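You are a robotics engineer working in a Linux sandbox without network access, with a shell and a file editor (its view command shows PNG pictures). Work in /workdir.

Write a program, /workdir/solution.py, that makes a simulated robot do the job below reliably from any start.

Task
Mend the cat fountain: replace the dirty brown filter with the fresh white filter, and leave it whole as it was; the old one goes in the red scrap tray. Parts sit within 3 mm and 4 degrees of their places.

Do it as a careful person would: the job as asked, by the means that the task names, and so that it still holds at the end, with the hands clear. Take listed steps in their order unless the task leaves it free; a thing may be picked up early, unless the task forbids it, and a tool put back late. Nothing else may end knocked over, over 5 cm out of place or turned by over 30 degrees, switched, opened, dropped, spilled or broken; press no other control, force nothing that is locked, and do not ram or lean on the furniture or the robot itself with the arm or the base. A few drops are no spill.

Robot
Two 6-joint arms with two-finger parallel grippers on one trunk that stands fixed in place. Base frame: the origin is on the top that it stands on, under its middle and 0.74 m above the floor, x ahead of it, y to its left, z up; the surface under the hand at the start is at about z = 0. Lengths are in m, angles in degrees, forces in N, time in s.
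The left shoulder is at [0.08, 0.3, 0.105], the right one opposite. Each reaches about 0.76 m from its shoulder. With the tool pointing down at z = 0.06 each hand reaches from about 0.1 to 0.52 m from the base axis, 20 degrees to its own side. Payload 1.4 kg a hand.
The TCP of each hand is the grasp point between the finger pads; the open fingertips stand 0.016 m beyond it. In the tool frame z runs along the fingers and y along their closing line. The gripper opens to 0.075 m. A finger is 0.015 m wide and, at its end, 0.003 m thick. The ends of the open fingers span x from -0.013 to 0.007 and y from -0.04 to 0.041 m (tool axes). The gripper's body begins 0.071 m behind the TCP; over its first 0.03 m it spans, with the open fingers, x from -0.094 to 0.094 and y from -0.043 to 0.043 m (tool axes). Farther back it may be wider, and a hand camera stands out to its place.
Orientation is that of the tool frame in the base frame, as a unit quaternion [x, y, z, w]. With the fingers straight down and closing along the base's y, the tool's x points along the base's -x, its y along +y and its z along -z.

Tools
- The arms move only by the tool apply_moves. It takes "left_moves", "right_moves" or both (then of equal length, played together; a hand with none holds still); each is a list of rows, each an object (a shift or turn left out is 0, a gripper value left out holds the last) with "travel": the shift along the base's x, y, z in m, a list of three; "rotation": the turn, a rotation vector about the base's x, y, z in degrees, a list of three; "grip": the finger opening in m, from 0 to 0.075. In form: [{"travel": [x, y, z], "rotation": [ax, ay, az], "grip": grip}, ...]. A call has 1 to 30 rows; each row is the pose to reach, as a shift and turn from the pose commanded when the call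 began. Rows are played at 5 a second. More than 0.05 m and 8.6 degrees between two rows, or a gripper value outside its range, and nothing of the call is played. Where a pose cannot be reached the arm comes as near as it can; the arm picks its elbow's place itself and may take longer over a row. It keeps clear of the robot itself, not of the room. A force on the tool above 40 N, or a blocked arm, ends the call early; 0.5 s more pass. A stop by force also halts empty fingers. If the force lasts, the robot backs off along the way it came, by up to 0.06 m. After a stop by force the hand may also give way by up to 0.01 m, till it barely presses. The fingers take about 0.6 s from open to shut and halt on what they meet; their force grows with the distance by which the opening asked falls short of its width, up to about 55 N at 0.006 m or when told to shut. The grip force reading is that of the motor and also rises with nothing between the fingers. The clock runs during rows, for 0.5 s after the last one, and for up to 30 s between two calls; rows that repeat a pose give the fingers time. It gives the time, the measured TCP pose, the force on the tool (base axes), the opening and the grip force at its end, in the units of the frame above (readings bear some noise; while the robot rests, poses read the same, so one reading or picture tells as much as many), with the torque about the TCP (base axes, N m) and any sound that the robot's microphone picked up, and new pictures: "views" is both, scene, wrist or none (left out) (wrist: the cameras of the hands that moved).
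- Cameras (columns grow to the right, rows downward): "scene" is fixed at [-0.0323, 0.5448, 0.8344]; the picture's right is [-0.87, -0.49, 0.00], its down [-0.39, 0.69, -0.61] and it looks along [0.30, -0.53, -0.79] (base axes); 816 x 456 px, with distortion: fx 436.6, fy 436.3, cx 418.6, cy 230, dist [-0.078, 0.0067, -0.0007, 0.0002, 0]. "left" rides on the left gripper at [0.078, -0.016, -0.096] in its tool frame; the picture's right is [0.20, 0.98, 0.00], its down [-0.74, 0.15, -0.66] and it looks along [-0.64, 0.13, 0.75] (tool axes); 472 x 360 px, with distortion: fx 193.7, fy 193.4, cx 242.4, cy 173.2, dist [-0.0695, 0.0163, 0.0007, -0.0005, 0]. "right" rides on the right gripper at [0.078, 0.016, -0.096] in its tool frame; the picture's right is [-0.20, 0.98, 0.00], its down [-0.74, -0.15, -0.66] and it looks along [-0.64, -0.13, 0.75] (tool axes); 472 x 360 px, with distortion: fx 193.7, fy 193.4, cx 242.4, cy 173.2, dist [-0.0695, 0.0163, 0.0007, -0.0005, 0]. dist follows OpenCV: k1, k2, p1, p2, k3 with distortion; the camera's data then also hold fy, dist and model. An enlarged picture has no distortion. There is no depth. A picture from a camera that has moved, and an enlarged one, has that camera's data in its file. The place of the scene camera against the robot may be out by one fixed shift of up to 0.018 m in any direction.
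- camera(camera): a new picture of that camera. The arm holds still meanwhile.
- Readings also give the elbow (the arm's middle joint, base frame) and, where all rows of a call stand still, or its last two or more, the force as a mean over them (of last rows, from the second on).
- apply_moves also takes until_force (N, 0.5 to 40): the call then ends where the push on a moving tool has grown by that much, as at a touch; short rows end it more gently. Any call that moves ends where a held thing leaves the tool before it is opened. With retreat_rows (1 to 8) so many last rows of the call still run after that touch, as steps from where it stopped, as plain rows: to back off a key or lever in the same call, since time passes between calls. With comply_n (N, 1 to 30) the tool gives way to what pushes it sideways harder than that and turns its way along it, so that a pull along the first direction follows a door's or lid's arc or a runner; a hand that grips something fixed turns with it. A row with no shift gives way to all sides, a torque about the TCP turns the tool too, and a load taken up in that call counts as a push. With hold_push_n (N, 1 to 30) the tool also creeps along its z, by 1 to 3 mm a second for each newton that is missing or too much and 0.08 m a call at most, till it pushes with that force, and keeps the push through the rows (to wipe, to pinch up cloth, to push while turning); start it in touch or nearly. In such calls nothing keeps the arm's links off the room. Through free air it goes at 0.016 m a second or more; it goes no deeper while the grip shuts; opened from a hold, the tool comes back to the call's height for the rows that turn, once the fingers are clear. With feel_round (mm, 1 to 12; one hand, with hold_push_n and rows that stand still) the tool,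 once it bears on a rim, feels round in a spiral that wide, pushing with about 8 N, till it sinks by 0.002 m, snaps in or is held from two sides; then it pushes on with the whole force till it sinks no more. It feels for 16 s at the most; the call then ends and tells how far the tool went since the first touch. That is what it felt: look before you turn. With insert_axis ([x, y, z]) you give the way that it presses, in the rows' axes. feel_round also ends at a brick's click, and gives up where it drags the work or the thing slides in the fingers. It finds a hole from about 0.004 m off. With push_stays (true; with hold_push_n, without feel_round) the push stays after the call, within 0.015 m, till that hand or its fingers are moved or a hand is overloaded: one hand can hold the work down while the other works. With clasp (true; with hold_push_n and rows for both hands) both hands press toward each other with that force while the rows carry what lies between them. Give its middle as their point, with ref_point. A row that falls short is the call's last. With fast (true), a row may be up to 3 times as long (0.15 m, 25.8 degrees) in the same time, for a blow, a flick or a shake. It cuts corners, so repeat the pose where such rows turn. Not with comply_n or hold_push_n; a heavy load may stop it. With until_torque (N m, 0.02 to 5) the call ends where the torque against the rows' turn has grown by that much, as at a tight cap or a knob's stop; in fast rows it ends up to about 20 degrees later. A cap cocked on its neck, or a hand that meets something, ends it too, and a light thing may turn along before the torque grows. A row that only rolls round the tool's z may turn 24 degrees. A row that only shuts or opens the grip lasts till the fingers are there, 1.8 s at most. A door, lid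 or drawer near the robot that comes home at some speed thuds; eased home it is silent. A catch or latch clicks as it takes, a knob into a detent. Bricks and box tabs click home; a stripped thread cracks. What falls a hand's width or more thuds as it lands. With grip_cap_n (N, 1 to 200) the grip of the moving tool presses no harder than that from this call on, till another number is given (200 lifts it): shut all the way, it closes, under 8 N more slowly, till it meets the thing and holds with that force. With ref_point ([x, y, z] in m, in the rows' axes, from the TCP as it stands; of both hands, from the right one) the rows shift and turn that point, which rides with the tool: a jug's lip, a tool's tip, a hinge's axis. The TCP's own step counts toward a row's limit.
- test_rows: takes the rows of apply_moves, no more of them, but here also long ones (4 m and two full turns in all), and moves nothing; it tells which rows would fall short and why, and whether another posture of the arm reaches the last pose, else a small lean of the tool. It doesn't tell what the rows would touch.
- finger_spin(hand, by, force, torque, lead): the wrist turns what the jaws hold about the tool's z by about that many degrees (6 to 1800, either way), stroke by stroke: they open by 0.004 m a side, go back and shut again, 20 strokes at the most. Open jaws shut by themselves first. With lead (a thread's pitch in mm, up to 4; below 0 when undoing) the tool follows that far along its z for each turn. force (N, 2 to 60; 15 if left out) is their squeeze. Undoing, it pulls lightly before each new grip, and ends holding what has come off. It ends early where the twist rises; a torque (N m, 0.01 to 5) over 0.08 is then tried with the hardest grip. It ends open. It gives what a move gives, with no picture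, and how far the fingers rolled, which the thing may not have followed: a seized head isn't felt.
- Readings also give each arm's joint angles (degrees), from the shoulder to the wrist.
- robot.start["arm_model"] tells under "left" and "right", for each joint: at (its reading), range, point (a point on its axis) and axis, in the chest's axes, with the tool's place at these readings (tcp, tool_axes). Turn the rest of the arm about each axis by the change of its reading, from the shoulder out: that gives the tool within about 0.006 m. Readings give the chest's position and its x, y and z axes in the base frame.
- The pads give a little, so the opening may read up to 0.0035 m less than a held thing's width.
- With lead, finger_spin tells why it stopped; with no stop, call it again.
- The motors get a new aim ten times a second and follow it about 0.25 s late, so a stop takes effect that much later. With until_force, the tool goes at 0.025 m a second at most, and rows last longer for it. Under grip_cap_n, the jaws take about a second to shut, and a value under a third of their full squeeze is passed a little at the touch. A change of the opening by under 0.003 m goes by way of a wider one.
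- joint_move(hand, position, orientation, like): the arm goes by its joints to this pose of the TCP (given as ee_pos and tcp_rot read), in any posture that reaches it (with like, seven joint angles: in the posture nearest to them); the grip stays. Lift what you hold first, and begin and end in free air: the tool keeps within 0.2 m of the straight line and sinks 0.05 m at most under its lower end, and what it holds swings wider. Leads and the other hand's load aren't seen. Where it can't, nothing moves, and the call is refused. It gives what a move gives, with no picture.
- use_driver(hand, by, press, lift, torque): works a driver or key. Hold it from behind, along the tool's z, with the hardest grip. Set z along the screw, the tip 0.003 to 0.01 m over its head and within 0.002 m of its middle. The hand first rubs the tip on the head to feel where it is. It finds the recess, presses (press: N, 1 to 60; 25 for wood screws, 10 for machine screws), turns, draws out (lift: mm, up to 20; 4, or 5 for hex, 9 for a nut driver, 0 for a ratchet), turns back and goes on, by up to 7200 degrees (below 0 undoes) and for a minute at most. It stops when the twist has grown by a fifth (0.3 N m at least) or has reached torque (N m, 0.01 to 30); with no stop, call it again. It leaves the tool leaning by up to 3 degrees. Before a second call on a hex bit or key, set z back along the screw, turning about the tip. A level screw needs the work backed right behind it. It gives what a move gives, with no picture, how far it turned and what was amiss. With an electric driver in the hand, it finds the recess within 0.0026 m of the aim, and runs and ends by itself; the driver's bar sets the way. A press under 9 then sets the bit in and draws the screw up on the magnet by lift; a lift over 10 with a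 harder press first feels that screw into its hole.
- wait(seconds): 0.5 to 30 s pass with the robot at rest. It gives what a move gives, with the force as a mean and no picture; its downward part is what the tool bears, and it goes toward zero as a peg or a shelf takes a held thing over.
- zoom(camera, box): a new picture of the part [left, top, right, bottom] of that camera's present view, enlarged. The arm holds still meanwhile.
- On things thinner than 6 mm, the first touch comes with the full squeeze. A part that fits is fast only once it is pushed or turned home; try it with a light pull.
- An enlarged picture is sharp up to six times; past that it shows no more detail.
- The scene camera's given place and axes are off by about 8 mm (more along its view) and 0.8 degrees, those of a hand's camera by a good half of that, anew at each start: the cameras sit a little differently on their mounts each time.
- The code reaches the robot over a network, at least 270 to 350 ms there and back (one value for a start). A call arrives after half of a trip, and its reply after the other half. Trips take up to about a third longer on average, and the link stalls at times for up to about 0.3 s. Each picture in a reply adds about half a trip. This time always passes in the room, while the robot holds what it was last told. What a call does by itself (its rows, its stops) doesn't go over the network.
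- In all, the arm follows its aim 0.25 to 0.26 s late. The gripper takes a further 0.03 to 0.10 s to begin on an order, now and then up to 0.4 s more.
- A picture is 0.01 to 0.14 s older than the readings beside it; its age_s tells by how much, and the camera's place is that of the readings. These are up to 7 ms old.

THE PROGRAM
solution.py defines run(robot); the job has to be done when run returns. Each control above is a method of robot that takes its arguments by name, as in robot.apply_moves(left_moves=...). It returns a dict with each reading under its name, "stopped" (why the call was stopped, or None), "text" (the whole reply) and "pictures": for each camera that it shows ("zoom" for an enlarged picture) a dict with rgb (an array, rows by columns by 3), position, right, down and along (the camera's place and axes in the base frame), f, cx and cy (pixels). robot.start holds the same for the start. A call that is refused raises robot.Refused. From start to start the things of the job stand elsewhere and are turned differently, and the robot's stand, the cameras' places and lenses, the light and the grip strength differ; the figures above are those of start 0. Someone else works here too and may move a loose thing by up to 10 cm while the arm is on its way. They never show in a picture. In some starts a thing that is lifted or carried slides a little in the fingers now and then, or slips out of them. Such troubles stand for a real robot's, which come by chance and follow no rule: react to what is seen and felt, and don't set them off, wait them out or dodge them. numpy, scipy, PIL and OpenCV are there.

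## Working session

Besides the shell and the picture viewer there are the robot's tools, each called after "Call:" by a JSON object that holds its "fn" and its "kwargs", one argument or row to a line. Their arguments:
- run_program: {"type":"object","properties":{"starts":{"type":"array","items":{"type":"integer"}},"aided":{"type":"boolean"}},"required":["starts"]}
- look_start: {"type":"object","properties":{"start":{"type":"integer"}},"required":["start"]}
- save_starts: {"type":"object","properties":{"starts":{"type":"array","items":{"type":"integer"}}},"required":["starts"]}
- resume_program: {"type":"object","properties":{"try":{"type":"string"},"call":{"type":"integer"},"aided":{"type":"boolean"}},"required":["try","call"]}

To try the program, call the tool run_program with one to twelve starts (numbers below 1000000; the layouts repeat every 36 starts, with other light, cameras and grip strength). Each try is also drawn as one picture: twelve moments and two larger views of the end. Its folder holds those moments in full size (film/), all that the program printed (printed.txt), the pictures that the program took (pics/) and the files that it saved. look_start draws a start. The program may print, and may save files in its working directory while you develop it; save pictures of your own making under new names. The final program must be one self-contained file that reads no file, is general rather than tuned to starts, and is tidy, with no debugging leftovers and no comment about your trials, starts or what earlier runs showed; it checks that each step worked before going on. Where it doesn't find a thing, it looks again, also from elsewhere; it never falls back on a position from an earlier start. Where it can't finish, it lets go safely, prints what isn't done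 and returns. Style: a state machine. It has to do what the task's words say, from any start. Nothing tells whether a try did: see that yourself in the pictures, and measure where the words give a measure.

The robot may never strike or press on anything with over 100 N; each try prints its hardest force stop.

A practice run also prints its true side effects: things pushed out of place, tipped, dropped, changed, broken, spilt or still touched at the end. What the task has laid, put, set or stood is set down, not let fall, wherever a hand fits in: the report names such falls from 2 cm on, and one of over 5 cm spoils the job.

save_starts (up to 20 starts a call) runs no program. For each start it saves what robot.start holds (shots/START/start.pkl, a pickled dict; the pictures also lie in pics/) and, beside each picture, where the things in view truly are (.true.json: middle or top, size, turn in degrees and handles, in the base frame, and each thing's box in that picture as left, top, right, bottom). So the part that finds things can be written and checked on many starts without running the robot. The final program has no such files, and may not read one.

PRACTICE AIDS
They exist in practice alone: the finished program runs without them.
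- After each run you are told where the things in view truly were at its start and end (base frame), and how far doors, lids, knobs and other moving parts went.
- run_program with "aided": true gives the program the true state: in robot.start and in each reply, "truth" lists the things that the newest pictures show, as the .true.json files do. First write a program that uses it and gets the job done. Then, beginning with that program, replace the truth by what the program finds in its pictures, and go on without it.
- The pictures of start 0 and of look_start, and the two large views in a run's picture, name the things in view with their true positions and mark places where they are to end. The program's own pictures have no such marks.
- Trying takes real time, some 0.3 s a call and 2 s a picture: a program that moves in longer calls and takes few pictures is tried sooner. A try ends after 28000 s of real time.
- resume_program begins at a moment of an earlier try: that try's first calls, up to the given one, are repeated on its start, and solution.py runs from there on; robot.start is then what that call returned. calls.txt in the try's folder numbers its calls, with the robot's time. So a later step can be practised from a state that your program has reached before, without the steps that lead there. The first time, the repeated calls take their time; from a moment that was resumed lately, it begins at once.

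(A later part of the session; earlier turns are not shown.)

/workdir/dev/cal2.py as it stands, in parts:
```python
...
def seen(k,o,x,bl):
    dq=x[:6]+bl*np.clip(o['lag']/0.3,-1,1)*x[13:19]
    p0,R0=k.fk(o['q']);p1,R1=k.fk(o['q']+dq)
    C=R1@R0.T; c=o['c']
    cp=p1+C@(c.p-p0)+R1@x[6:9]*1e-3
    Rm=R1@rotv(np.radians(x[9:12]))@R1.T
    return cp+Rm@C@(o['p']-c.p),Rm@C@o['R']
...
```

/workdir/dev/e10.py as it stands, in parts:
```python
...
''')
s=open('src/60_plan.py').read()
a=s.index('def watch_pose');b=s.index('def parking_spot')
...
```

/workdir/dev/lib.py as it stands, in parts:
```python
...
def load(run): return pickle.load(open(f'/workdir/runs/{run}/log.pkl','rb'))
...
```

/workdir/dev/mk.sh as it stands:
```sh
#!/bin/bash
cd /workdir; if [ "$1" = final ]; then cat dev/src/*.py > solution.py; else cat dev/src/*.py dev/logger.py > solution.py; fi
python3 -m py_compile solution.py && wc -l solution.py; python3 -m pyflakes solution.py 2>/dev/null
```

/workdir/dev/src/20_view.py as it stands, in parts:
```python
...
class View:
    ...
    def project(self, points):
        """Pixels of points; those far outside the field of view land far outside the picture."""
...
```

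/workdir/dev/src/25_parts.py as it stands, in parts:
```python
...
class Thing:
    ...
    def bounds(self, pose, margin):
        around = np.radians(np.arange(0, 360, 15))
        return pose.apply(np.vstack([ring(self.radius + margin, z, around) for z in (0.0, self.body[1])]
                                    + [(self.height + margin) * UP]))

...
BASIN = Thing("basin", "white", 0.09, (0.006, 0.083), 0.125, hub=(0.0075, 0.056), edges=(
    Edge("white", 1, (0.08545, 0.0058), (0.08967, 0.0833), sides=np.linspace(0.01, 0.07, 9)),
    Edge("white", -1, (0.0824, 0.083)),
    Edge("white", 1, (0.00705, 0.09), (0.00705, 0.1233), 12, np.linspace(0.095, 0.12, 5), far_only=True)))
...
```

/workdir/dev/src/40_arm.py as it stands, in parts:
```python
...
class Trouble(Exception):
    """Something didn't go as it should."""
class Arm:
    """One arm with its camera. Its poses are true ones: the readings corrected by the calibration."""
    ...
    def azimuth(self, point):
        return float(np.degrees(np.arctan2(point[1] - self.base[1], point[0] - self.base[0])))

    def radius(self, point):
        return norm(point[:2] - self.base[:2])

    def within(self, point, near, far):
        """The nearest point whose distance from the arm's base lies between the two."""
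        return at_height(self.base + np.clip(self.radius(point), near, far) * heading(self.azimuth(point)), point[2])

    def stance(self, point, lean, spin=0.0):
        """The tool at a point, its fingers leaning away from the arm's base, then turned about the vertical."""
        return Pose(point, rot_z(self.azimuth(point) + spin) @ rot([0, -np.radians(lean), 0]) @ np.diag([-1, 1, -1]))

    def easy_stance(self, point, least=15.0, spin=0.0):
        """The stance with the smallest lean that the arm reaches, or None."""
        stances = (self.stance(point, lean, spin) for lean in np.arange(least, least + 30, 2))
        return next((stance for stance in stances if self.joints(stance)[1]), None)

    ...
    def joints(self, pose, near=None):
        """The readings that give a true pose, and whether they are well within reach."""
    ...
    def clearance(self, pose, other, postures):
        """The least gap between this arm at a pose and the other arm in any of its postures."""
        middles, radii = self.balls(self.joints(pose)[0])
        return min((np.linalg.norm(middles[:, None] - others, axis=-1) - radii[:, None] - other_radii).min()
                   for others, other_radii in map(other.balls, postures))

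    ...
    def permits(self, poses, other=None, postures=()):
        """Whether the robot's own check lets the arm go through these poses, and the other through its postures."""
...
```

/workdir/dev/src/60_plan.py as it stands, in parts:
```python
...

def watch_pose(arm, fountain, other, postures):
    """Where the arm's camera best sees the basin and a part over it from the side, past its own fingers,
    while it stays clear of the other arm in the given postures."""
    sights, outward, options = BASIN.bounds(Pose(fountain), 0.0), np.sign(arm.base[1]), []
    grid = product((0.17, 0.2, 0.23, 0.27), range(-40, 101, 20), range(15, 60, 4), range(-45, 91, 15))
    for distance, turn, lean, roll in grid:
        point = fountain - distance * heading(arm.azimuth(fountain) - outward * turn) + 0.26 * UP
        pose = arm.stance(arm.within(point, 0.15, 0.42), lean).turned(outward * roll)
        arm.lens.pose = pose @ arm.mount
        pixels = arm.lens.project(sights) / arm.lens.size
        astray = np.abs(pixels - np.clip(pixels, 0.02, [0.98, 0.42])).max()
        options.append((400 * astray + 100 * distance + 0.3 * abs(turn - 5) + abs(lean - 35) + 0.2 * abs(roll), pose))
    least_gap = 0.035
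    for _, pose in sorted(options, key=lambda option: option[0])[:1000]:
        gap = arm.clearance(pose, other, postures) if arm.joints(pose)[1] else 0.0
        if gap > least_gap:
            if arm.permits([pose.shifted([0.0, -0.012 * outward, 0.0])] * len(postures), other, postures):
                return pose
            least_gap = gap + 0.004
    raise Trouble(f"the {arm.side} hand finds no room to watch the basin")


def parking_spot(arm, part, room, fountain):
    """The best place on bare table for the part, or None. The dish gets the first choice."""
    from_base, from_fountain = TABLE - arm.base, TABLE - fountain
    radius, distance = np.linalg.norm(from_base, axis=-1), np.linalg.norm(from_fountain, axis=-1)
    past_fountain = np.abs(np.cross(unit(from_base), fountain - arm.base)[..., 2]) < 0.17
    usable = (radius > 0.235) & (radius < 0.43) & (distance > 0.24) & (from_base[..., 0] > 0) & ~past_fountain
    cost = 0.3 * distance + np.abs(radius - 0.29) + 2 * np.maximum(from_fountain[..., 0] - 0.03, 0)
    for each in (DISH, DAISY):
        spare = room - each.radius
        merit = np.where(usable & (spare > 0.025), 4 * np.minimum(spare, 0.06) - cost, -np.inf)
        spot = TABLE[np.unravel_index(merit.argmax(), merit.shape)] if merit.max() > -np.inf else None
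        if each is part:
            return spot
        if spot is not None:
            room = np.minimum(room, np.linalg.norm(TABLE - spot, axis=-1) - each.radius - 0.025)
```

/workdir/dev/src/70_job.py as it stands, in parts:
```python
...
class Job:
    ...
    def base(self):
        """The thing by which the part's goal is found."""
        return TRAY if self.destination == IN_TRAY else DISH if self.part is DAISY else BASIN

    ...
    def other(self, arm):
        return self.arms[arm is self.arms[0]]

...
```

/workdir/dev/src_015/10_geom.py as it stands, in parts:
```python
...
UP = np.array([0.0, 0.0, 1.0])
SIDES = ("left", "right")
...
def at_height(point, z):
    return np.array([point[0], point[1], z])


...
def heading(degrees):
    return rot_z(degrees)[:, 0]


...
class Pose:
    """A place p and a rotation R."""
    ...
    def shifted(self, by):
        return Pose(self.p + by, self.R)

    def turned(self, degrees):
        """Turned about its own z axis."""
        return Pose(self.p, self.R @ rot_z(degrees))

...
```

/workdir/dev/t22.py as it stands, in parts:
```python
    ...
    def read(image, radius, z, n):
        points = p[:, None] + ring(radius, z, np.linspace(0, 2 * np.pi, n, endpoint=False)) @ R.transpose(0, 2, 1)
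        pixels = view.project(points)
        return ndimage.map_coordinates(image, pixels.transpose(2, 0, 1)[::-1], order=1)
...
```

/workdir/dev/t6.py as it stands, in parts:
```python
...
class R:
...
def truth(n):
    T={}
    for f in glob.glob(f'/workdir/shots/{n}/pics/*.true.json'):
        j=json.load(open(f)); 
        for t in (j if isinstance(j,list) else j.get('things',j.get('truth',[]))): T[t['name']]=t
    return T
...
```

```bash
cd /workdir; python3 - <<'P'
import json,glob
for i in range(36):
    try:
        T={}
        for f in glob.glob(f'shots/{i}/pics/*.true.json')+glob.glob(f'dev/shots/{i}/pics/*.true.json'):
            d=json.load(open(f))
            d=d if isinstance(d,list) else d.get('things',d)
            for t in d: 
                if 'centre' in t: T[t['name']]=t['centre']
        print(i,{k[:12]:[round(c,3) for c in v[:2]] for k,v in T.items() if any(s in k for s in('basin','fresh','tray'))})
    except Exception as e: print(i,e)
P
```

```text
0 {'fountain bas': [0.285, -0.052], 'fresh white ': [0.374, -0.279], 'red scrap tr': [0.267, 0.284]}
1 {'fountain bas': [0.306, -0.006], 'fresh white ': [0.26, -0.307], 'red scrap tr': [0.326, 0.287]}
2 {'fountain bas': [0.235, 0.0], 'fresh white ': [0.397, -0.202], 'red scrap tr': [0.262, 0.26]}
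3 {'fountain bas': [0.298, 0.027], 'fresh white ': [0.294, -0.253], 'red scrap tr': [0.365, 0.263]}
4 {'fountain bas': [0.229, -0.016], 'fresh white ': [0.261, -0.299], 'red scrap tr': [0.261, 0.296]}
5 {'fountain bas': [0.255, -0.065], 'fresh white ': [0.285, -0.424], 'red scrap tr': [0.296, 0.152]}
6 {'fountain bas': [0.238, -0.059], 'fresh white ': [0.28, -0.316], 'red scrap tr': [0.272, 0.274]}
7 {'fountain bas': [0.231, -0.033], 'fresh white ': [0.304, -0.261], 'red scrap tr': [0.294, 0.297]}
8 {'fountain bas': [0.219, -0.166], 'fresh white ': [0.245, -0.423], 'red scrap tr': [0.18, 0.071]}
9 {'fountain bas': [0.28, -0.06], 'fresh white ': [0.264, -0.339], 'red scrap tr': [0.265, 0.231]}
10 {'fountain bas': [0.296, 0.016], 'fresh white ': [0.27, -0.285], 'red scrap tr': [0.257, 0.345]}
11 {'fountain bas': [0.267, -0.004], 'fresh white ': [0.37, -0.262], 'red scrap tr': [0.34, 0.283]}
12 {'fountain bas': [0.2, 0.092], 'fresh white ': [0.168, -0.152], 'red scrap tr': [0.251, 0.393]}
13 {'fountain bas': [0.341, 0.009], 'fresh white ': [0.252, -0.223], 'red scrap tr': [0.275, 0.26]}
14 {'fountain bas': [0.236, 0.003], 'fresh white ': [0.295, -0.227], 'red scrap tr': [0.4, 0.265]}
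15 {'fountain bas': [0.269, -0.038], 'fresh white ': [0.274, -0.277], 'red scrap tr': [0.295, 0.225]}
16 {'fountain bas': [0.331, -0.052], 'fresh white ': [0.363, -0.333], 'red scrap tr': [0.332, 0.231]}
17 {}
18 {'fountain bas': [0.299, 0.009], 'fresh white ': [0.411, -0.217], 'red scrap tr': [0.268, 0.275]}
19 {'fountain bas': [0.289, 0.001], 'fresh white ': [0.238, -0.227], 'red scrap tr': [0.302, 0.226]}
20 {'fountain bas': [0.318, -0.077], 'fresh white ': [0.333, -0.327], 'red scrap tr': [0.329, 0.294]}
21 {'fountain bas': [0.252, 0.017], 'fresh white ': [0.325, -0.193], 'red scrap tr': [0.241, 0.334]}
22 {'fountain bas': [0.236, 0.068], 'fresh white ': [0.226, -0.159], 'red scrap tr': [0.373, 0.377]}
23 {'fountain bas': [0.219, 0.027], 'fresh white ': [0.27, -0.263], 'red scrap tr': [0.331, 0.285]}
24 {'fountain bas': [0.232, 0.041], 'fresh white ': [0.336, -0.231], 'red scrap tr': [0.259, 0.334]}
25 {'fountain bas': [0.232, -0.036], 'fresh white ': [0.233, -0.311], 'red scrap tr': [0.289, 0.228]}
26 {'fountain bas': [0.264, 0.054], 'fresh white ': [0.318, -0.22], 'red scrap tr': [0.235, 0.324]}
27 {'fountain bas': [0.265, -0.041], 'fresh white ': [0.303, -0.277], 'red scrap tr': [0.279, 0.246]}
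28 {'fountain bas': [0.245, 0.063], 'fresh white ': [0.228, -0.143], 'red scrap tr': [0.283, 0.281]}
29 {'fountain bas': [0.314, 0.013], 'fresh white ': [0.439, -0.253], 'red scrap tr': [0.274, 0.334]}
30 {'fountain bas': [0.271, 0.039], 'fresh white ': [0.307, -0.196], 'red scrap tr': [0.26, 0.343]}
31 {'fountain bas': [0.374, 0.211], 'fresh white ': [0.208, 0.078], 'red scrap tr': [0.518, 0.462]}
32 {'fountain bas': [0.356, 0.193], 'fresh white ': [0.132, 0.12], 'red scrap tr': [0.237, 0.442]}
33 {'fountain bas': [0.214, -0.001], 'fresh white ': [0.226, -0.246], 'red scrap tr': [0.256, 0.264]}
34 {'fountain bas': [0.33, -0.032], 'fresh white ': [0.324, -0.276], 'red scrap tr': [0.297, 0.246]}
35 {'fountain bas': [0.238, 0.007], 'fresh white ': [0.241, -0.275], 'red scrap tr': [0.243, 0.252]}
```

```bash
cd /workdir/dev; cat t6.py | head -30; cat > t27.py <<'P'
__name__='x';exec(open('/workdir/dev/t6.py').read())
st=pickle.load(open('/workdir/shots/0/start.pkl','rb'));arms=[Arm(R(st),s) for s in SIDES]
F=np.array([0.19,0.095,0.]);arm,other=arms
for spin in (0,-30,30):
  post=[other.joints(other.stance(at_height(F,z),15,spin))[0] for z in (0.16,0.075)]
  sights, outward, options = BASIN.bounds(Pose(F), 0.0), np.sign(arm.base[1]), []
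  for distance, turn, lean, roll in product((0.17, 0.2, 0.23, 0.27), range(-40, 101, 20), range(15, 60, 4), range(-45, 91, 15)):
        point = F - distance * heading(arm.azimuth(F) - outward * turn) + 0.26 * UP
        pose = arm.stance(arm.within(point, 0.15, 0.42), lean).turned(outward * roll)
        arm.lens.pose = pose @ arm.mount
        pixels = arm.lens.project(sights) / arm.lens.size
        astray = np.abs(pixels - np.clip(pixels, 0.02, [0.98, 0.42])).max()
        options.append((400 * astray + 100 * distance + 0.3 * abs(turn - 5) + abs(lean - 35) + 0.2 * abs(roll), pose,(distance,turn,lean,roll,round(astray,2))))
  options.sort(key=lambda o:o[0]);n=0;seen=set()
  for i,(c,p,d) in enumerate(options):
    if not arm.joints(p)[1]: continue
    g=arm.clearance(p,other,post)
    if g>0.03 and d[:2] not in seen:
        seen.add(d[:2]);print(spin,i,round(c),d,p.p*100,round(g,3));n+=1
        if n>9: break
P
python3 t27.py
```

```text
exec(open('/workdir/dev/lib.py').read())
class R:
    def __init__(s,st): s.start=st
Arm.permits=lambda s,p: True
def truth(n):
    T={}
    for f in glob.glob(f'/workdir/shots/{n}/pics/*.true.json'):
        j=json.load(open(f)); 
        for t in (j if isinstance(j,list) else j.get('things',j.get('truth',[]))): T[t['name']]=t
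    return T
if __name__=='__main__':
  for n in range(36):
    if not os.path.exists(f'/workdir/shots/{n}/start.pkl'): continue
    st=pickle.load(open(f'/workdir/shots/{n}/start.pkl','rb'));T=truth(n)
    arms=[Arm(R(st),s) for s in SIDES]
    g=lambda k: np.array(T[k]['centre']) if k in T else None
    F=g('blue fountain dish');W=g('fresh white filter');Y=g('red scrap tray')
    out=[]
    for nm,p in (('F',F),('W',W),('T',Y)): out.append('%s %s r %.2f %.2f'%(nm,np.round(p[:2]*100).astype(int),*[a.radius(p) for a in arms]) if p is not None else nm+' ?')
    F0=at_height(F,0)
    res=[]
    for a in arms:
        r=''
        r+='d' if plan_grip(a,DISH,Pose(at_height(F,DISH.seat)),Pose(at_height(F,DISH.seat)),F0,False) else '-'
        r+='o' if Y is not None and plan_grip(a,DIRTY_FILTER,Pose(at_height(F,.056)),Pose(at_height(Y,.004)),F0,True) else '-'
        r+='n' if W is not None and plan_grip(a,FRESH_FILTER,Pose(at_height(W,0)),Pose(at_height(F,.056)),F0,False) else '-'
        r+='w' if watch_pose(a,F0) else '-'
        res.append(r)
    print(n,' | '.join(out),res,flush=True)
0 68 50 (0.2, -20, 35, -30, np.float64(0.04)) [ 1.1 15.8 26. ] 0.032
0 299 83 (0.2, -40, 35, -30, np.float64(0.11)) [-0.1 15.5 26. ] 0.036
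0 468 107 (0.23, -20, 35, -45, np.float64(0.17)) [-3.4 18.3 26. ] 0.057
0 487 109 (0.23, -40, 35, -45, np.float64(0.16)) [-2.9 16.5 26. ] 0.048
0 683 138 (0.27, 60, 23, 75, np.float64(0.17)) [31.5 33.4 26. ] 0.04
0 714 143 (0.27, 40, 31, 75, np.float64(0.22)) [22.6 36.3 26. ] 0.036
0 945 188 (0.27, -40, 31, -45, np.float64(0.34)) [-6.7 17.7 26. ] 0.084
0 1219 279 (0.23, 20, 35, 45, np.float64(0.61)) [20.6 33.6 26. ] 0.032
0 1382 363 (0.27, -20, 35, -45, np.float64(0.8)) [-7.5 23.5 26. ] 0.098
0 1409 376 (0.27, 20, 43, 75, np.float64(0.8)) [17.6 39.5 26. ] 0.043
-30 68 50 (0.2, -20, 35, -30, np.float64(0.04)) [ 1.1 15.8 26. ] 0.031
-30 299 83 (0.2, -40, 35, -30, np.float64(0.11)) [-0.1 15.5 26. ] 0.034
-30 468 107 (0.23, -20, 35, -45, np.float64(0.17)) [-3.4 18.3 26. ] 0.056
-30 487 109 (0.23, -40, 35, -45, np.float64(0.16)) [-2.9 16.5 26. ] 0.047
-30 683 138 (0.27, 60, 23, 75, np.float64(0.17)) [31.5 33.4 26. ] 0.04
-30 714 143 (0.27, 40, 31, 75, np.float64(0.22)) [22.6 36.3 26. ] 0.036
-30 945 188 (0.27, -40, 31, -45, np.float64(0.34)) [-6.7 17.7 26. ] 0.072
-30 1219 279 (0.23, 20, 35, 45, np.float64(0.61)) [20.6 33.6 26. ] 0.032
-30 1382 363 (0.27, -20, 35, -45, np.float64(0.8)) [-7.5 23.5 26. ] 0.09
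-30 1409 376 (0.27, 20, 43, 75, np.float64(0.8)) [17.6 39.5 26. ] 0.043
30 68 50 (0.2, -20, 35, -30, np.float64(0.04)) [ 1.1 15.8 26. ] 0.032
30 299 83 (0.2, -40, 35, -30, np.float64(0.11)) [-0.1 15.5 26. ] 0.036
30 468 107 (0.23, -20, 35, -45, np.float64(0.17)) [-3.4 18.3 26. ] 0.056
30 487 109 (0.23, -40, 35, -45, np.float64(0.16)) [-2.9 16.5 26. ] 0.047
30 683 138 (0.27, 60, 23, 75, np.float64(0.17)) [31.5 33.4 26. ] 0.04
30 714 143 (0.27, 40, 31, 75, np.float64(0.22)) [22.6 36.3 26. ] 0.036
30 945 188 (0.27, -40, 31, -45, np.float64(0.34)) [-6.7 17.7 26. ] 0.085
30 1219 279 (0.23, 20, 35, 45, np.float64(0.61)) [20.6 33.6 26. ] 0.032
30 1382 363 (0.27, -20, 35, -45, np.float64(0.8)) [-7.5 23.5 26. ] 0.098
30 1409 376 (0.27, 20, 43, 75, np.float64(0.8)) [17.6 39.5 26. ] 0.043
```

```bash
cd /workdir/dev; cat > t27.py <<'P'
__name__='x';exec(open('/workdir/dev/t6.py').read())
st=pickle.load(open('/workdir/shots/0/start.pkl','rb'));arms=[Arm(R(st),s) for s in SIDES]
arm,other=arms
print(arm.chain.limits)
for F in (np.array([0.19,0.095,0.]),np.array([0.236,0.068,0.])):
  post=[other.joints(other.stance(at_height(F,z),15,0))[0] for z in (0.16,0.075)]
  sights, outward, options = BASIN.bounds(Pose(F), 0.0), np.sign(arm.base[1]), []
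  t=time.time()
  for distance, turn, lean, roll,spin in product((0.17, 0.2, 0.23, 0.27), range(-40, 101, 20), range(15, 60, 4), range(-45, 91, 15),(0,30,60)):
        point = F - distance * heading(arm.azimuth(F) - outward * turn) + 0.26 * UP
        pose = arm.stance(arm.within(point, 0.15, 0.42), lean,-outward*spin).turned(outward * roll)
        arm.lens.pose = pose @ arm.mount
        pixels = arm.lens.project(sights) / arm.lens.size
        astray = np.abs(pixels - np.clip(pixels, 0.02, [0.98, 0.42])).max()
        options.append((400 * astray + 100 * distance + 0.3 * abs(turn - 5) + abs(lean - 35) + 0.2 * abs(roll)+0.3*spin, pose,(distance,turn,lean,roll,spin,float(round(astray,2))),np.r_[pixels.min(0),pixels.max(0)]))
  print(time.time()-t)
  options.sort(key=lambda o:o[0]);n=0;seen=set()
  for i,(c,p,d,b) in enumerate(options):
    if not arm.joints(p)[1]: continue
    g=arm.clearance(p,other,post)
    if g>0.035 and d[:2] not in seen:
        seen.add(d[:2]);print(i,round(c),d,p.p*100,round(g,3),b*100,arm.joints(p)[0]);n+=1
        if n>9: break
P
python3 t27.py
```

```text
[[-148.  173.]
 [ -88.  118.]
 [   2.  175.]
 [ -88.   88.]
 [   2.  178.]
 [-118.  118.]]
4.97655463218689
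1028 83 (0.2, -40, 35, -30, 0, 0.11) [-0.1 15.5 26. ] 0.036 [ 71.4   8.  108.8  46.4] [ 99.4 -37.  100.4  82.3  82.4  19. ]
1192 88 (0.23, 60, 35, 45, 30, 0.08) [29.7 29.9 26. ] 0.035 [-5.6  8.1 30.1 44.2] [ -2.6 -24.9  96.8  77.6  71.9 -72.9]
1471 96 (0.23, 40, 47, 45, 30, 0.08) [22.  32.3 26. ] 0.063 [-6.2  6.6 31.  42.3] [-29.5 -45.1 107.7  83.6  55.2 -85.4]
1794 107 (0.23, -20, 35, -45, 0, 0.17) [-3.4 18.3 26. ] 0.057 [ 74.8  25.3 111.4  58.9] [107.7 -38.8 101.7  84.   78.   27.3]
1859 109 (0.23, -40, 35, -45, 0, 0.16) [-2.9 16.5 26. ] 0.048 [ 73.2  24.3 108.2  57.9] [104.7 -37.  101.5  82.   79.4  29.5]
2183 119 (0.27, 40, 39, 60, 30, 0.14) [22.6 36.3 26. ] 0.073 [ 2.2 27.8 30.8 56.1] [-28.2 -40.7 105.1  82.9  67.5 -90.8]
2233 121 (0.27, 60, 35, 60, 30, 0.14) [31.5 33.4 26. ] 0.059 [-2.3 26.4 28.8 56.1] [ -9.6 -23.5  97.5  75.3  72.4 -87. ]
2442 128 (0.27, 80, 31, 60, 30, 0.13) [38.9 27.7 26. ] 0.045 [-10.6  23.1  25.9  55.3] [  3.9  -5.9  83.3  75.1  75.  -86.4]
3612 172 (0.27, 100, 47, 45, 60, 0.19) [44.  19.8 26. ] 0.042 [-17.3  10.4  25.3  45.5] [   2.3   11.1   68.7   82.5   45.7 -110.5]
3803 183 (0.23, 100, 51, 45, 60, 0.22) [40.3 18.3 26. ] 0.037 [-20.1   0.8  27.9  41.8] [   3.1    3.2   79.5   80.5   41.1 -113.1]
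6.653616189956665
13 30 (0.2, -20, 35, -15, 0, 0.0) [ 7. 15. 26.] 0.049 [60.   7.  86.2 39.6] [ 79.1 -37.6  99.9  82.9  85.8   9. ]
35 34 (0.2, 20, 35, 45, 0, 0.0) [20.2 25.  26. ] 0.038 [18.2 11.1 43.6 42.2] [ 40.5 -38.8 101.7  84.  102.  -27.3]
122 40 (0.23, -20, 35, -15, 0, 0.02) [ 3.6 15.2 26. ] 0.069 [68.1  5.5 99.6 40.6] [ 91.9 -37.6  99.9  82.9  85.8   9. ]
230 45 (0.23, 20, 39, 45, 0, 0.01) [20.9 28.3 26. ] 0.052 [ 3.6  9.4 34.4 43.1] [ 30.6 -42.  104.3  81.3 104.9 -25.8]
252 46 (0.2, 40, 35, 30, 30, 0.0) [24.6 26.8 26. ] 0.051 [18.   6.  43.3 37.7] [  3.7 -31.   98.   83.5  70.3 -60.8]
355 48 (0.23, 40, 35, 30, 30, 0.0) [24.7 29.8 26. ] 0.072 [11.1  7.3 38.  38.6] [ -5.5 -31.2  98.   83.7  70.2 -60.9]
674 57 (0.2, -40, 31, -15, 0, 0.04) [ 4.1 11.2 26. ] 0.049 [ 68.2   1.6 102.1  40.1] [ 91.1 -27.5  95.2  81.4  87.6  11. ]
1068 66 (0.23, 60, 27, 30, 30, 0.01) [32.5 28.  26. ] 0.046 [ 1.   3.9 33.5 39.9] [  3.8 -10.5  83.6  83.1  76.7 -57.6]
1211 70 (0.27, 40, 35, 30, 30, 0.04) [24.9 33.8 26. ] 0.099 [-2.3  5.6 29.8 39.2] [-17.2 -30.2  97.7  82.9  70.4 -60.7]
1460 75 (0.23, -40, 35, -30, 0, 0.08) [ 1.2 11.9 26. ] 0.066 [ 72.2  15.2 106.1  49.1] [ 94.8 -32.   99.3  78.1  84.2  21.7]
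```

```bash
cd /workdir; sed -n '/INJECT/,$p' runs/018_start21/log.txt | cut -c1-330 | head -70
```

```text
  INJECT dirty filter d=0.050
   #52 l dirty filter: None guess [231.  345.5 141.7]
   #52 l dirty filter~: None guess [231.  345.5 141.7]
   grip 0.0000 -> 0.0000
  TROUBLE Trouble('the dirty filter slipped out of the fingers')
FIND ('dirty filter', 'into the tray')  call 189 t=299
   grip 0.0505 -> 0.0510
   #53 l dirty filter: None guess [231.1 345.6   0. ]
   #53 l dirty filter~: None guess [231.1 345.6   0. ]
   #55 r dirty filter: None guess [231.1 345.6   0. ]
   #55 r dirty filter~: None guess [231.1 345.6   0. ]
   #57 r dirty filter~: None guess [336.  48.   0.]  [true [245, 39] z 40 tilt 78 yaw -102.0]
   #58 r dirty filter~: None guess [288.  40.  90.]  [true [245, 39] z 40 tilt 78 yaw -102.0]
   #59 r dirty filter~: None guess [312.  48.  56.]  [true [245, 39] z 40 tilt 78 yaw -102.0]
   #60 l dirty filter: None guess [231.1 345.6   0. ]  [true [245, 39] z 40 tilt 78 yaw -102.0]
   #60 l dirty filter~: None guess [231.1 345.6   0. ]  [true [245, 39] z 40 tilt 78 yaw -102.0]
   #62 l dirty filter~: None guess [328. -24.   0.]  [true [245, 39] z 40 tilt 78 yaw -102.0]
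   #63 r dirty filter: None guess [231.1 345.6   0. ]  [true [245, 39] z 40 tilt 78 yaw -102.0]
   #63 r dirty filter~: None guess [231.1 345.6   0. ]  [true [245, 39] z 40 tilt 78 yaw -102.0]
   #65 l dirty filter: None guess [231.1 345.6   0. ]  [true [245, 39] z 40 tilt 78 yaw -102.0]
   #65 l dirty filter~: None guess [231.1 345.6   0. ]  [true [245, 39] z 40 tilt 78 yaw -102.0]
   #67 l dirty filter~: None guess [ 456. -228.    0.]  [true [245, 39] z 40 tilt 78 yaw -102.0]
   #68 l dirty filter~: None guess [292.   0.  56.]  [true [245, 39] z 40 tilt 78 yaw -102.0]
   #69 l dirty filter~: None guess [268.  28.  90.]  [true [245, 39] z 40 tilt 78 yaw -102.0]
   #70 l dirty filter~: None guess [332. -56.  90.]  [true [245, 39] z 40 tilt 78 yaw -102.0]
   #71 l dirty filter~: None guess [261.7  40.8 110.6]  [true [245, 39] z 40 tilt 78 yaw -102.0]
   #72 l dirty filter~: [255.4  37.5 114.7] tilt 78.2 yaw -3.4 d=[  3.  -12.7  -4.3]  [true [245, 39] z 40 tilt 78 yaw -102.0]
PLAN ('dirty filter', 'into the tray')  call 215 t=341
PICK_UP ('dirty filter', 'into the tray')  call 215 t=341
   turn plan left None
   turn plan right ('tool tilt 19', '[263.2  76.8 200.8] tilt 75.0 yaw -12.0', '[228.5 345.5  31.5] tilt 30.0 yaw -44.6')
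   #73 r dirty filter: [255.7  37.  119. ] tilt 78.2 yaw 6.5 d=[ 0.3 -0.6  4.3]  [true [245, 39] z 40 tilt 78 yaw -102.0]
   lower r=0.37: False off [ 0.3  0.4 -0.6] lags [1.1, -0.1, -0.6]
   grip 0.0000 -> 0.0112
TURN_OVER ('dirty filter', 'into the tray')  call 225 t=372
  TROUBLE Trouble('the right arm was stopped (it fell short)')
FIND ('dirty filter', 'into the tray')  call 227 t=379
   !! apply_moves None | heard: thud | thud
   grip 0.0505 -> 0.0505
  TROUBLE Trouble('the right arm was stopped (it fell short)')
FIND ('dirty filter', 'into the tray')  call 229 t=388
   grip 0.0505 -> 0.0503
   #74 l dirty filter: None guess [255.7  37.  119. ]  [true [227, 259] z 4 tilt 16 yaw -113.0]
   #74 l dirty filter~: None guess [255.7  37.  119. ]  [true [227, 259] z 4 tilt 16 yaw -113.0]
   #76 r dirty filter: None guess [255.7  37.  119. ]  [true [227, 259] z 4 tilt 16 yaw -113.0]
   #76 r dirty filter~: None guess [255.7  37.  119. ]  [true [227, 259] z 4 tilt 16 yaw -113.0]
   #78 r dirty filter~: [216.5 257.5  25.2] tilt 15.6 yaw 8.5 d=[ -3.5 -22.5  25.2]  [true [227, 259] z 4 tilt 16 yaw -113.0]
PLAN ('dirty filter', 'into the tray')  call 239 t=408
   test: left hand would fall short: row 10, 11, 12, 13, 14, 15 (row 10: the arm would meet the robot's body; short by 0.008 m and 1.0 degrees; no clear posture reaches the last pose from here; it does with th
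   test: left hand would fall short: row 10, 11, 12, 13, 14, 15 (row 10: the arm would meet the robot's body; short by 0.006 m and 1.0 degrees; no clear posture reaches the last pose from here; it does with th
   test: left hand would fall short: row 13, 14, 15 (row 13: the arm would meet the robot's body; short by 0.007 m and 0.0 degrees; no clear posture reaches the last pose from here; it does with the tool turne
   test: left hand would fall short: row 12, 13, 14, 15 (row 12: the arm would meet the robot's body; short by 0.005 m and 0.0 degrees; no clear posture reaches the last pose from here; it does with the tool t
   test: left hand would fall short: row 10, 11, 12, 13, 14, 15 (row 10: the arm would meet the robot's body; short by 0.007 m and 0.0 degrees; no clear posture reaches the last pose from here; it does with th
   test: left hand would fall short: row 12, 13, 14, 15 (row 12: the arm would meet the robot's body; short by 0.007 m and 0.0 degrees; no clear posture reaches the last pose from here; it does with the tool t
   test: left hand would fall short: row 10, 11, 12, 13, 14, 15 (row 10: the arm would meet the robot's body; short by 0.02 m and 3.0 degrees; no clear posture reaches the last pose from here; it does with the
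   test: left hand would fall short: row 12, 13, 14, 15 (row 12: the arm would meet the robot's body; short by 0.004 m and 0.0 degrees; no clear posture reaches the last pose from here; it does with the tool t
   test: left hand would fall short: row 14, 15 (row 14: the arm would meet the robot's body; short by 0.005 m and 0.0 degrees; no clear posture reaches the last pose from here; it does with the tool turned by
   test: left hand would fall short: row 10, 11, 12, 13, 14, 15 (row 10: the arm would meet the robot's body; short by 0.016 m and 0.0 degrees; no clear posture reaches the last pose from here; it does with th
   plan left ('lean 15', '[228.5 345.5   4. ] tilt 0.0 yaw 28.7', 'r 0.16 0.17')
APPROACH ('dirty filter', 'into the tray')  call 254 t=415
   #79 l dirty filter: [216.4 264.9  18.5] tilt 15.4 yaw 9.3 d=[-0.1  7.5 -6.7]  [true [227, 259] z 4 tilt 16 yaw -113.0]
   test: left hand would fall short: row 10, 11, 12, 13, 14, 15 (row 10: the arm would meet the robot's body; short by 0.01 m and 1.0 degrees; no clear posture reaches the last pose from here; it does with the
   test: left hand would fall short: row 10, 11, 12, 13, 14, 15 (row 10: the arm would meet the robot's body; short by 0.007 m and 1.0 degrees; no clear posture reaches the last pose from here; it does with th
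   test: left hand would fall short: row 12, 13, 14, 15 (row 12: the arm would meet the robot's body; short by 0.003 m and 0.0 degrees; no clear posture reaches the last pose from here; it does with the tool t
   test: left hand would fall short: row 12, 13, 14, 15 (row 12: the arm would meet the robot's body; short by 0.006 m and 0.0 degrees; no clear posture reaches the last pose from here; it does with the tool t
   test: left hand would fall short: row 10, 11, 12, 13, 14, 15 (row 10: the arm would meet the robot's body; short by 0.007 m and 0.0 degrees; no clear posture reaches the last pose from here; it does with th
   test: left hand would fall short: row 11, 12, 13, 14, 15 (row 11: the arm would meet the robot's body; short by 0.003 m and 0.0 degrees; no clear posture reaches the last pose from here; it does with the to
   test: left hand would fall short: row 10, 11, 12, 13, 14, 15 (row 10: the arm would meet the robot's body; short by 0.024 m and 3.0 degrees; no clear posture reaches the last pose from here; it does with th
   test: left hand would fall short: row 12, 13, 14, 15 (row 12: the arm would meet the robot's body; short by 0.005 m and 0.0 degrees; no clear posture reaches the last pose from here; it does with the tool t
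   test: left hand would fall short: row 14, 15 (row 14: the arm would meet the robot's body; short by 0.006 m and 0.0 degrees; no clear posture reaches the last pose from here; it does with the tool turned by
```

View /workdir/runs/018_start21/film.png

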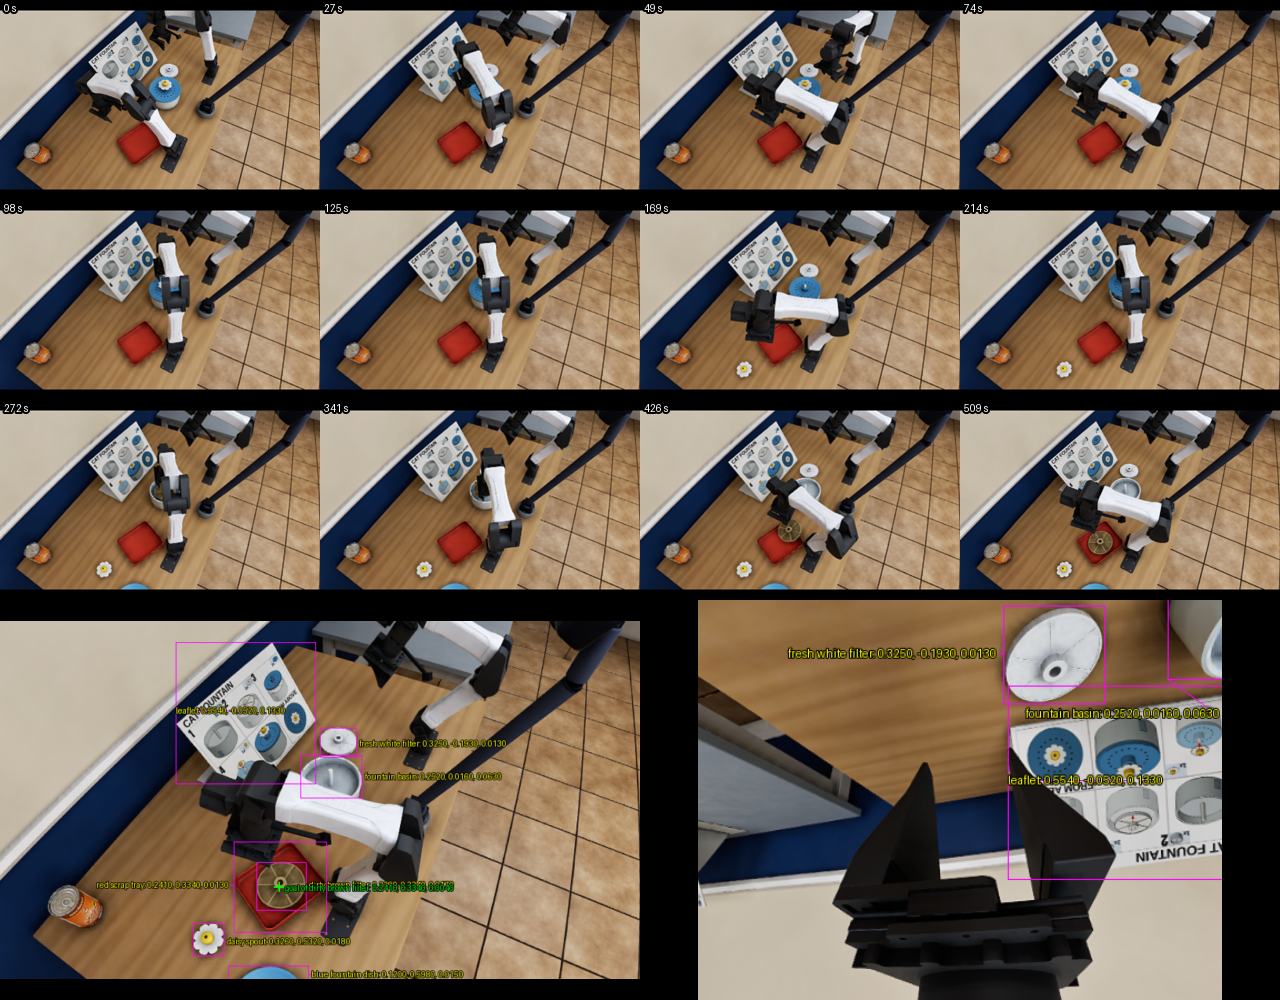

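```bash
cd /workdir/dev; python3 - <<'P'
s=open('src/60_plan.py').read()
a=s.index('def watch_pose'); b=s.index('def parking_spot')
s=s[:a]+'''def watch_pose(arm, fountain, other, postures):
    """Where the arm's camera best sees the basin and a part over it from the side, past its own fingers,
    while it stays clear of the other arm in the given postures."""
    sights, outward, options = BASIN.bounds(Pose(fountain), 0.0), np.sign(arm.base[1]), []
    for distance, turn in product((0.17, 0.2, 0.23, 0.27), range(-40, 81, 20)):
        point = fountain - distance * heading(arm.azimuth(fountain) - outward * turn) + 0.26 * UP
        for lean, spin, roll in product(range(19, 56, 4), (0, 30), range(-45, 91, 15)):
            pose = arm.stance(arm.within(point, 0.15, 0.42), lean, -outward * spin).turned(outward * roll)
            arm.lens.pose = pose @ arm.mount
            pixels = arm.lens.project(sights) / arm.lens.size
            astray = np.abs(pixels - np.clip(pixels, 0.02, [0.98, 0.42])).max()
            awkward = 0.3 * abs(turn - 5) + abs(lean - 35) + 0.3 * spin + 0.2 * abs(roll)
            if astray < 0.2:
                options.append((400 * astray + 100 * distance + awkward, (distance, turn), pose))
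    barred = set()
    for _, place, pose in sorted(options, key=lambda option: option[0]):
        if place not in barred and arm.joints(pose)[1] and arm.clearance(pose, other, postures) > 0.035:
            if arm.permits([pose.shifted([0.0, -0.012 * outward, 0.0])] * len(postures), other, postures):
                return pose
            barred.add(place)
    raise Trouble(f"the {arm.side} hand finds no room to watch the basin")


'''+s[b:]
open('src/60_plan.py','w').write(s)
P
cat > t28.py <<'P'
__name__='x';exec(open('/workdir/dev/t6.py').read())
Arm.permits=lambda s,*p: True
st=pickle.load(open('/workdir/shots/0/start.pkl','rb'));arms=[Arm(R(st),s) for s in SIDES]
for n in range(36):
    if n==17: continue
    F=at_height(truth(n)['blue fountain dish']['centre'],0);o=[]
    for arm,other in (arms,arms[::-1]):
        if other.radius(F)>0.5: continue
        post=[other.joints(other.easy_stance(at_height(F,z)))[0] for z in (0.16,0.075)]
        t=time.time()
        try: p=watch_pose(arm,F,other,post); o.append('%s %s tilt %.0f gap %.3f %.1fs'%(arm.side[0],(p.p-F)[:2]*100,180-p.tilt,arm.clearance(p,other,post),time.time()-t))
        except Trouble as e: o.append(arm.side+' NONE')
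    print(n,' | '.join(o),flush=True)
P
python3 t28.py; ./mk.sh
```

```text
0 l [-9.2 14.3] tilt 35 gap 0.043 2.3s | r [-11.4 -12.6] tilt 35 gap 0.043 2.2s
1 l [-10.7  13.2] tilt 35 gap 0.041 2.4s | r [-10.9 -13. ] tilt 35 gap 0.041 2.3s
2 l [-8.6 14.7] tilt 35 gap 0.045 2.0s | r [ -8.6 -14.7] tilt 35 gap 0.045 2.3s
3 l [-11.2  12.8] tilt 35 gap 0.042 2.4s | r [-10.  -13.7] tilt 35 gap 0.042 2.5s
4 l [-8. 15.] tilt 35 gap 0.044 1.9s | r [ -8.7 -14.6] tilt 35 gap 0.044 1.6s
5 l [-8. 15.] tilt 35 gap 0.049 1.5s | r [-14.7  -8.6] tilt 35 gap 0.035 1.5s
6 l [-7.6 15.2] tilt 35 gap 0.046 1.5s | r [-14.2  -9.4] tilt 35 gap 0.038 1.9s
7 l [-7.8 15.1] tilt 35 gap 0.045 3.0s | r [ -9.  -14.1] tilt 35 gap 0.042 2.9s
8 l [-5.5 16.1] tilt 35 gap 0.048 2.2s | r [  4.1 -22.6] tilt 35 gap 0.047 4.0s
9 l [-8.9 14.5] tilt 35 gap 0.044 2.5s | r [-11.5 -12.5] tilt 35 gap 0.044 2.2s
10 l [-10.9  13.1] tilt 35 gap 0.042 2.2s | r [-10.2 -13.6] tilt 35 gap 0.042 2.6s
11 l [-9.6 14.1] tilt 35 gap 0.048 2.3s | r [ -9.7 -13.9] tilt 35 gap 0.048 2.1s
12 l [-17.5   6.2] tilt 39 gap 0.036 3.3s | r [ -5.7 -16. ] tilt 35 gap 0.041 2.6s
13 l [-11.8  12.2] tilt 35 gap 0.036 2.6s | r [-11.4 -12.6] tilt 35 gap 0.036 2.6s
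14 l [-8.7 14.6] tilt 35 gap 0.045 2.4s | r [ -8.5 -14.7] tilt 35 gap 0.045 2.6s
15 l [-8.9 14.5] tilt 35 gap 0.047 2.6s | r [-10.6 -13.3] tilt 35 gap 0.047 2.3s
16 l [-10.4  13.5] tilt 35 gap 0.037 2.3s | r [-12.5 -11.5] tilt 35 gap 0.037 1.9s
18 l [-10.8  13.1] tilt 35 gap 0.042 2.3s | r [-10.4 -13.4] tilt 35 gap 0.042 2.6s
19 l [-10.3  13.5] tilt 35 gap 0.043 2.3s | r [-10.3 -13.5] tilt 35 gap 0.043 2.5s
20 l [-9.6 14. ] tilt 35 gap 0.037 2.4s | r [-12.9 -11.1] tilt 35 gap 0.038 2.4s
21 l [-9.5 14.1] tilt 35 gap 0.048 2.4s | r [ -8.8 -14.5] tilt 35 gap 0.048 1.7s
22 l [-16.6   8.2] tilt 35 gap 0.049 1.9s | r [ -7.3 -15.3] tilt 35 gap 0.046 1.7s
23 l [-8.3 14.3] tilt 35 gap 0.038 2.1s | r [ -7.4 -15.3] tilt 35 gap 0.042 2.5s
24 l [-8.9 13.4] tilt 35 gap 0.036 2.5s | r [ -7.7 -15.2] tilt 35 gap 0.045 2.5s
25 l [-7.7 15.1] tilt 35 gap 0.045 2.5s | r [ -9.  -13.8] tilt 35 gap 0.040 1.6s
26 l [-10.8  13. ] tilt 35 gap 0.047 2.0s | r [ -8.5 -14.7] tilt 35 gap 0.047 2.0s
27 l [-8.8 14.6] tilt 35 gap 0.048 1.7s | r [-10.5 -13.3] tilt 35 gap 0.048 1.8s
28 l [-14.4   9. ] tilt 35 gap 0.037 2.1s | r [ -7.7 -15.1] tilt 35 gap 0.048 1.8s
29 l [-11.3  12.7] tilt 35 gap 0.039 1.5s | r [-10.7 -13.2] tilt 35 gap 0.039 1.4s
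30 l [-10.7  13.2] tilt 35 gap 0.046 1.5s | r [ -9.  -14.4] tilt 35 gap 0.046 1.6s
31 r [ -9.4 -15.3] tilt 35 gap 0.038 1.6s
32 r [-10.3 -17.1] tilt 35 gap 0.059 1.8s
33 l [-7.7 15.1] tilt 35 gap 0.041 2.5s | r [ -7.8 -15.1] tilt 35 gap 0.041 2.5s
34 l [-10.7  13.2] tilt 35 gap 0.037 1.8s | r [-12.1 -12. ] tilt 35 gap 0.037 1.5s
35 l [-8.8 14.5] tilt 35 gap 0.046 1.4s | r [ -8.5 -14.7] tilt 35 gap 0.046 1.4s
1655 solution.py
```

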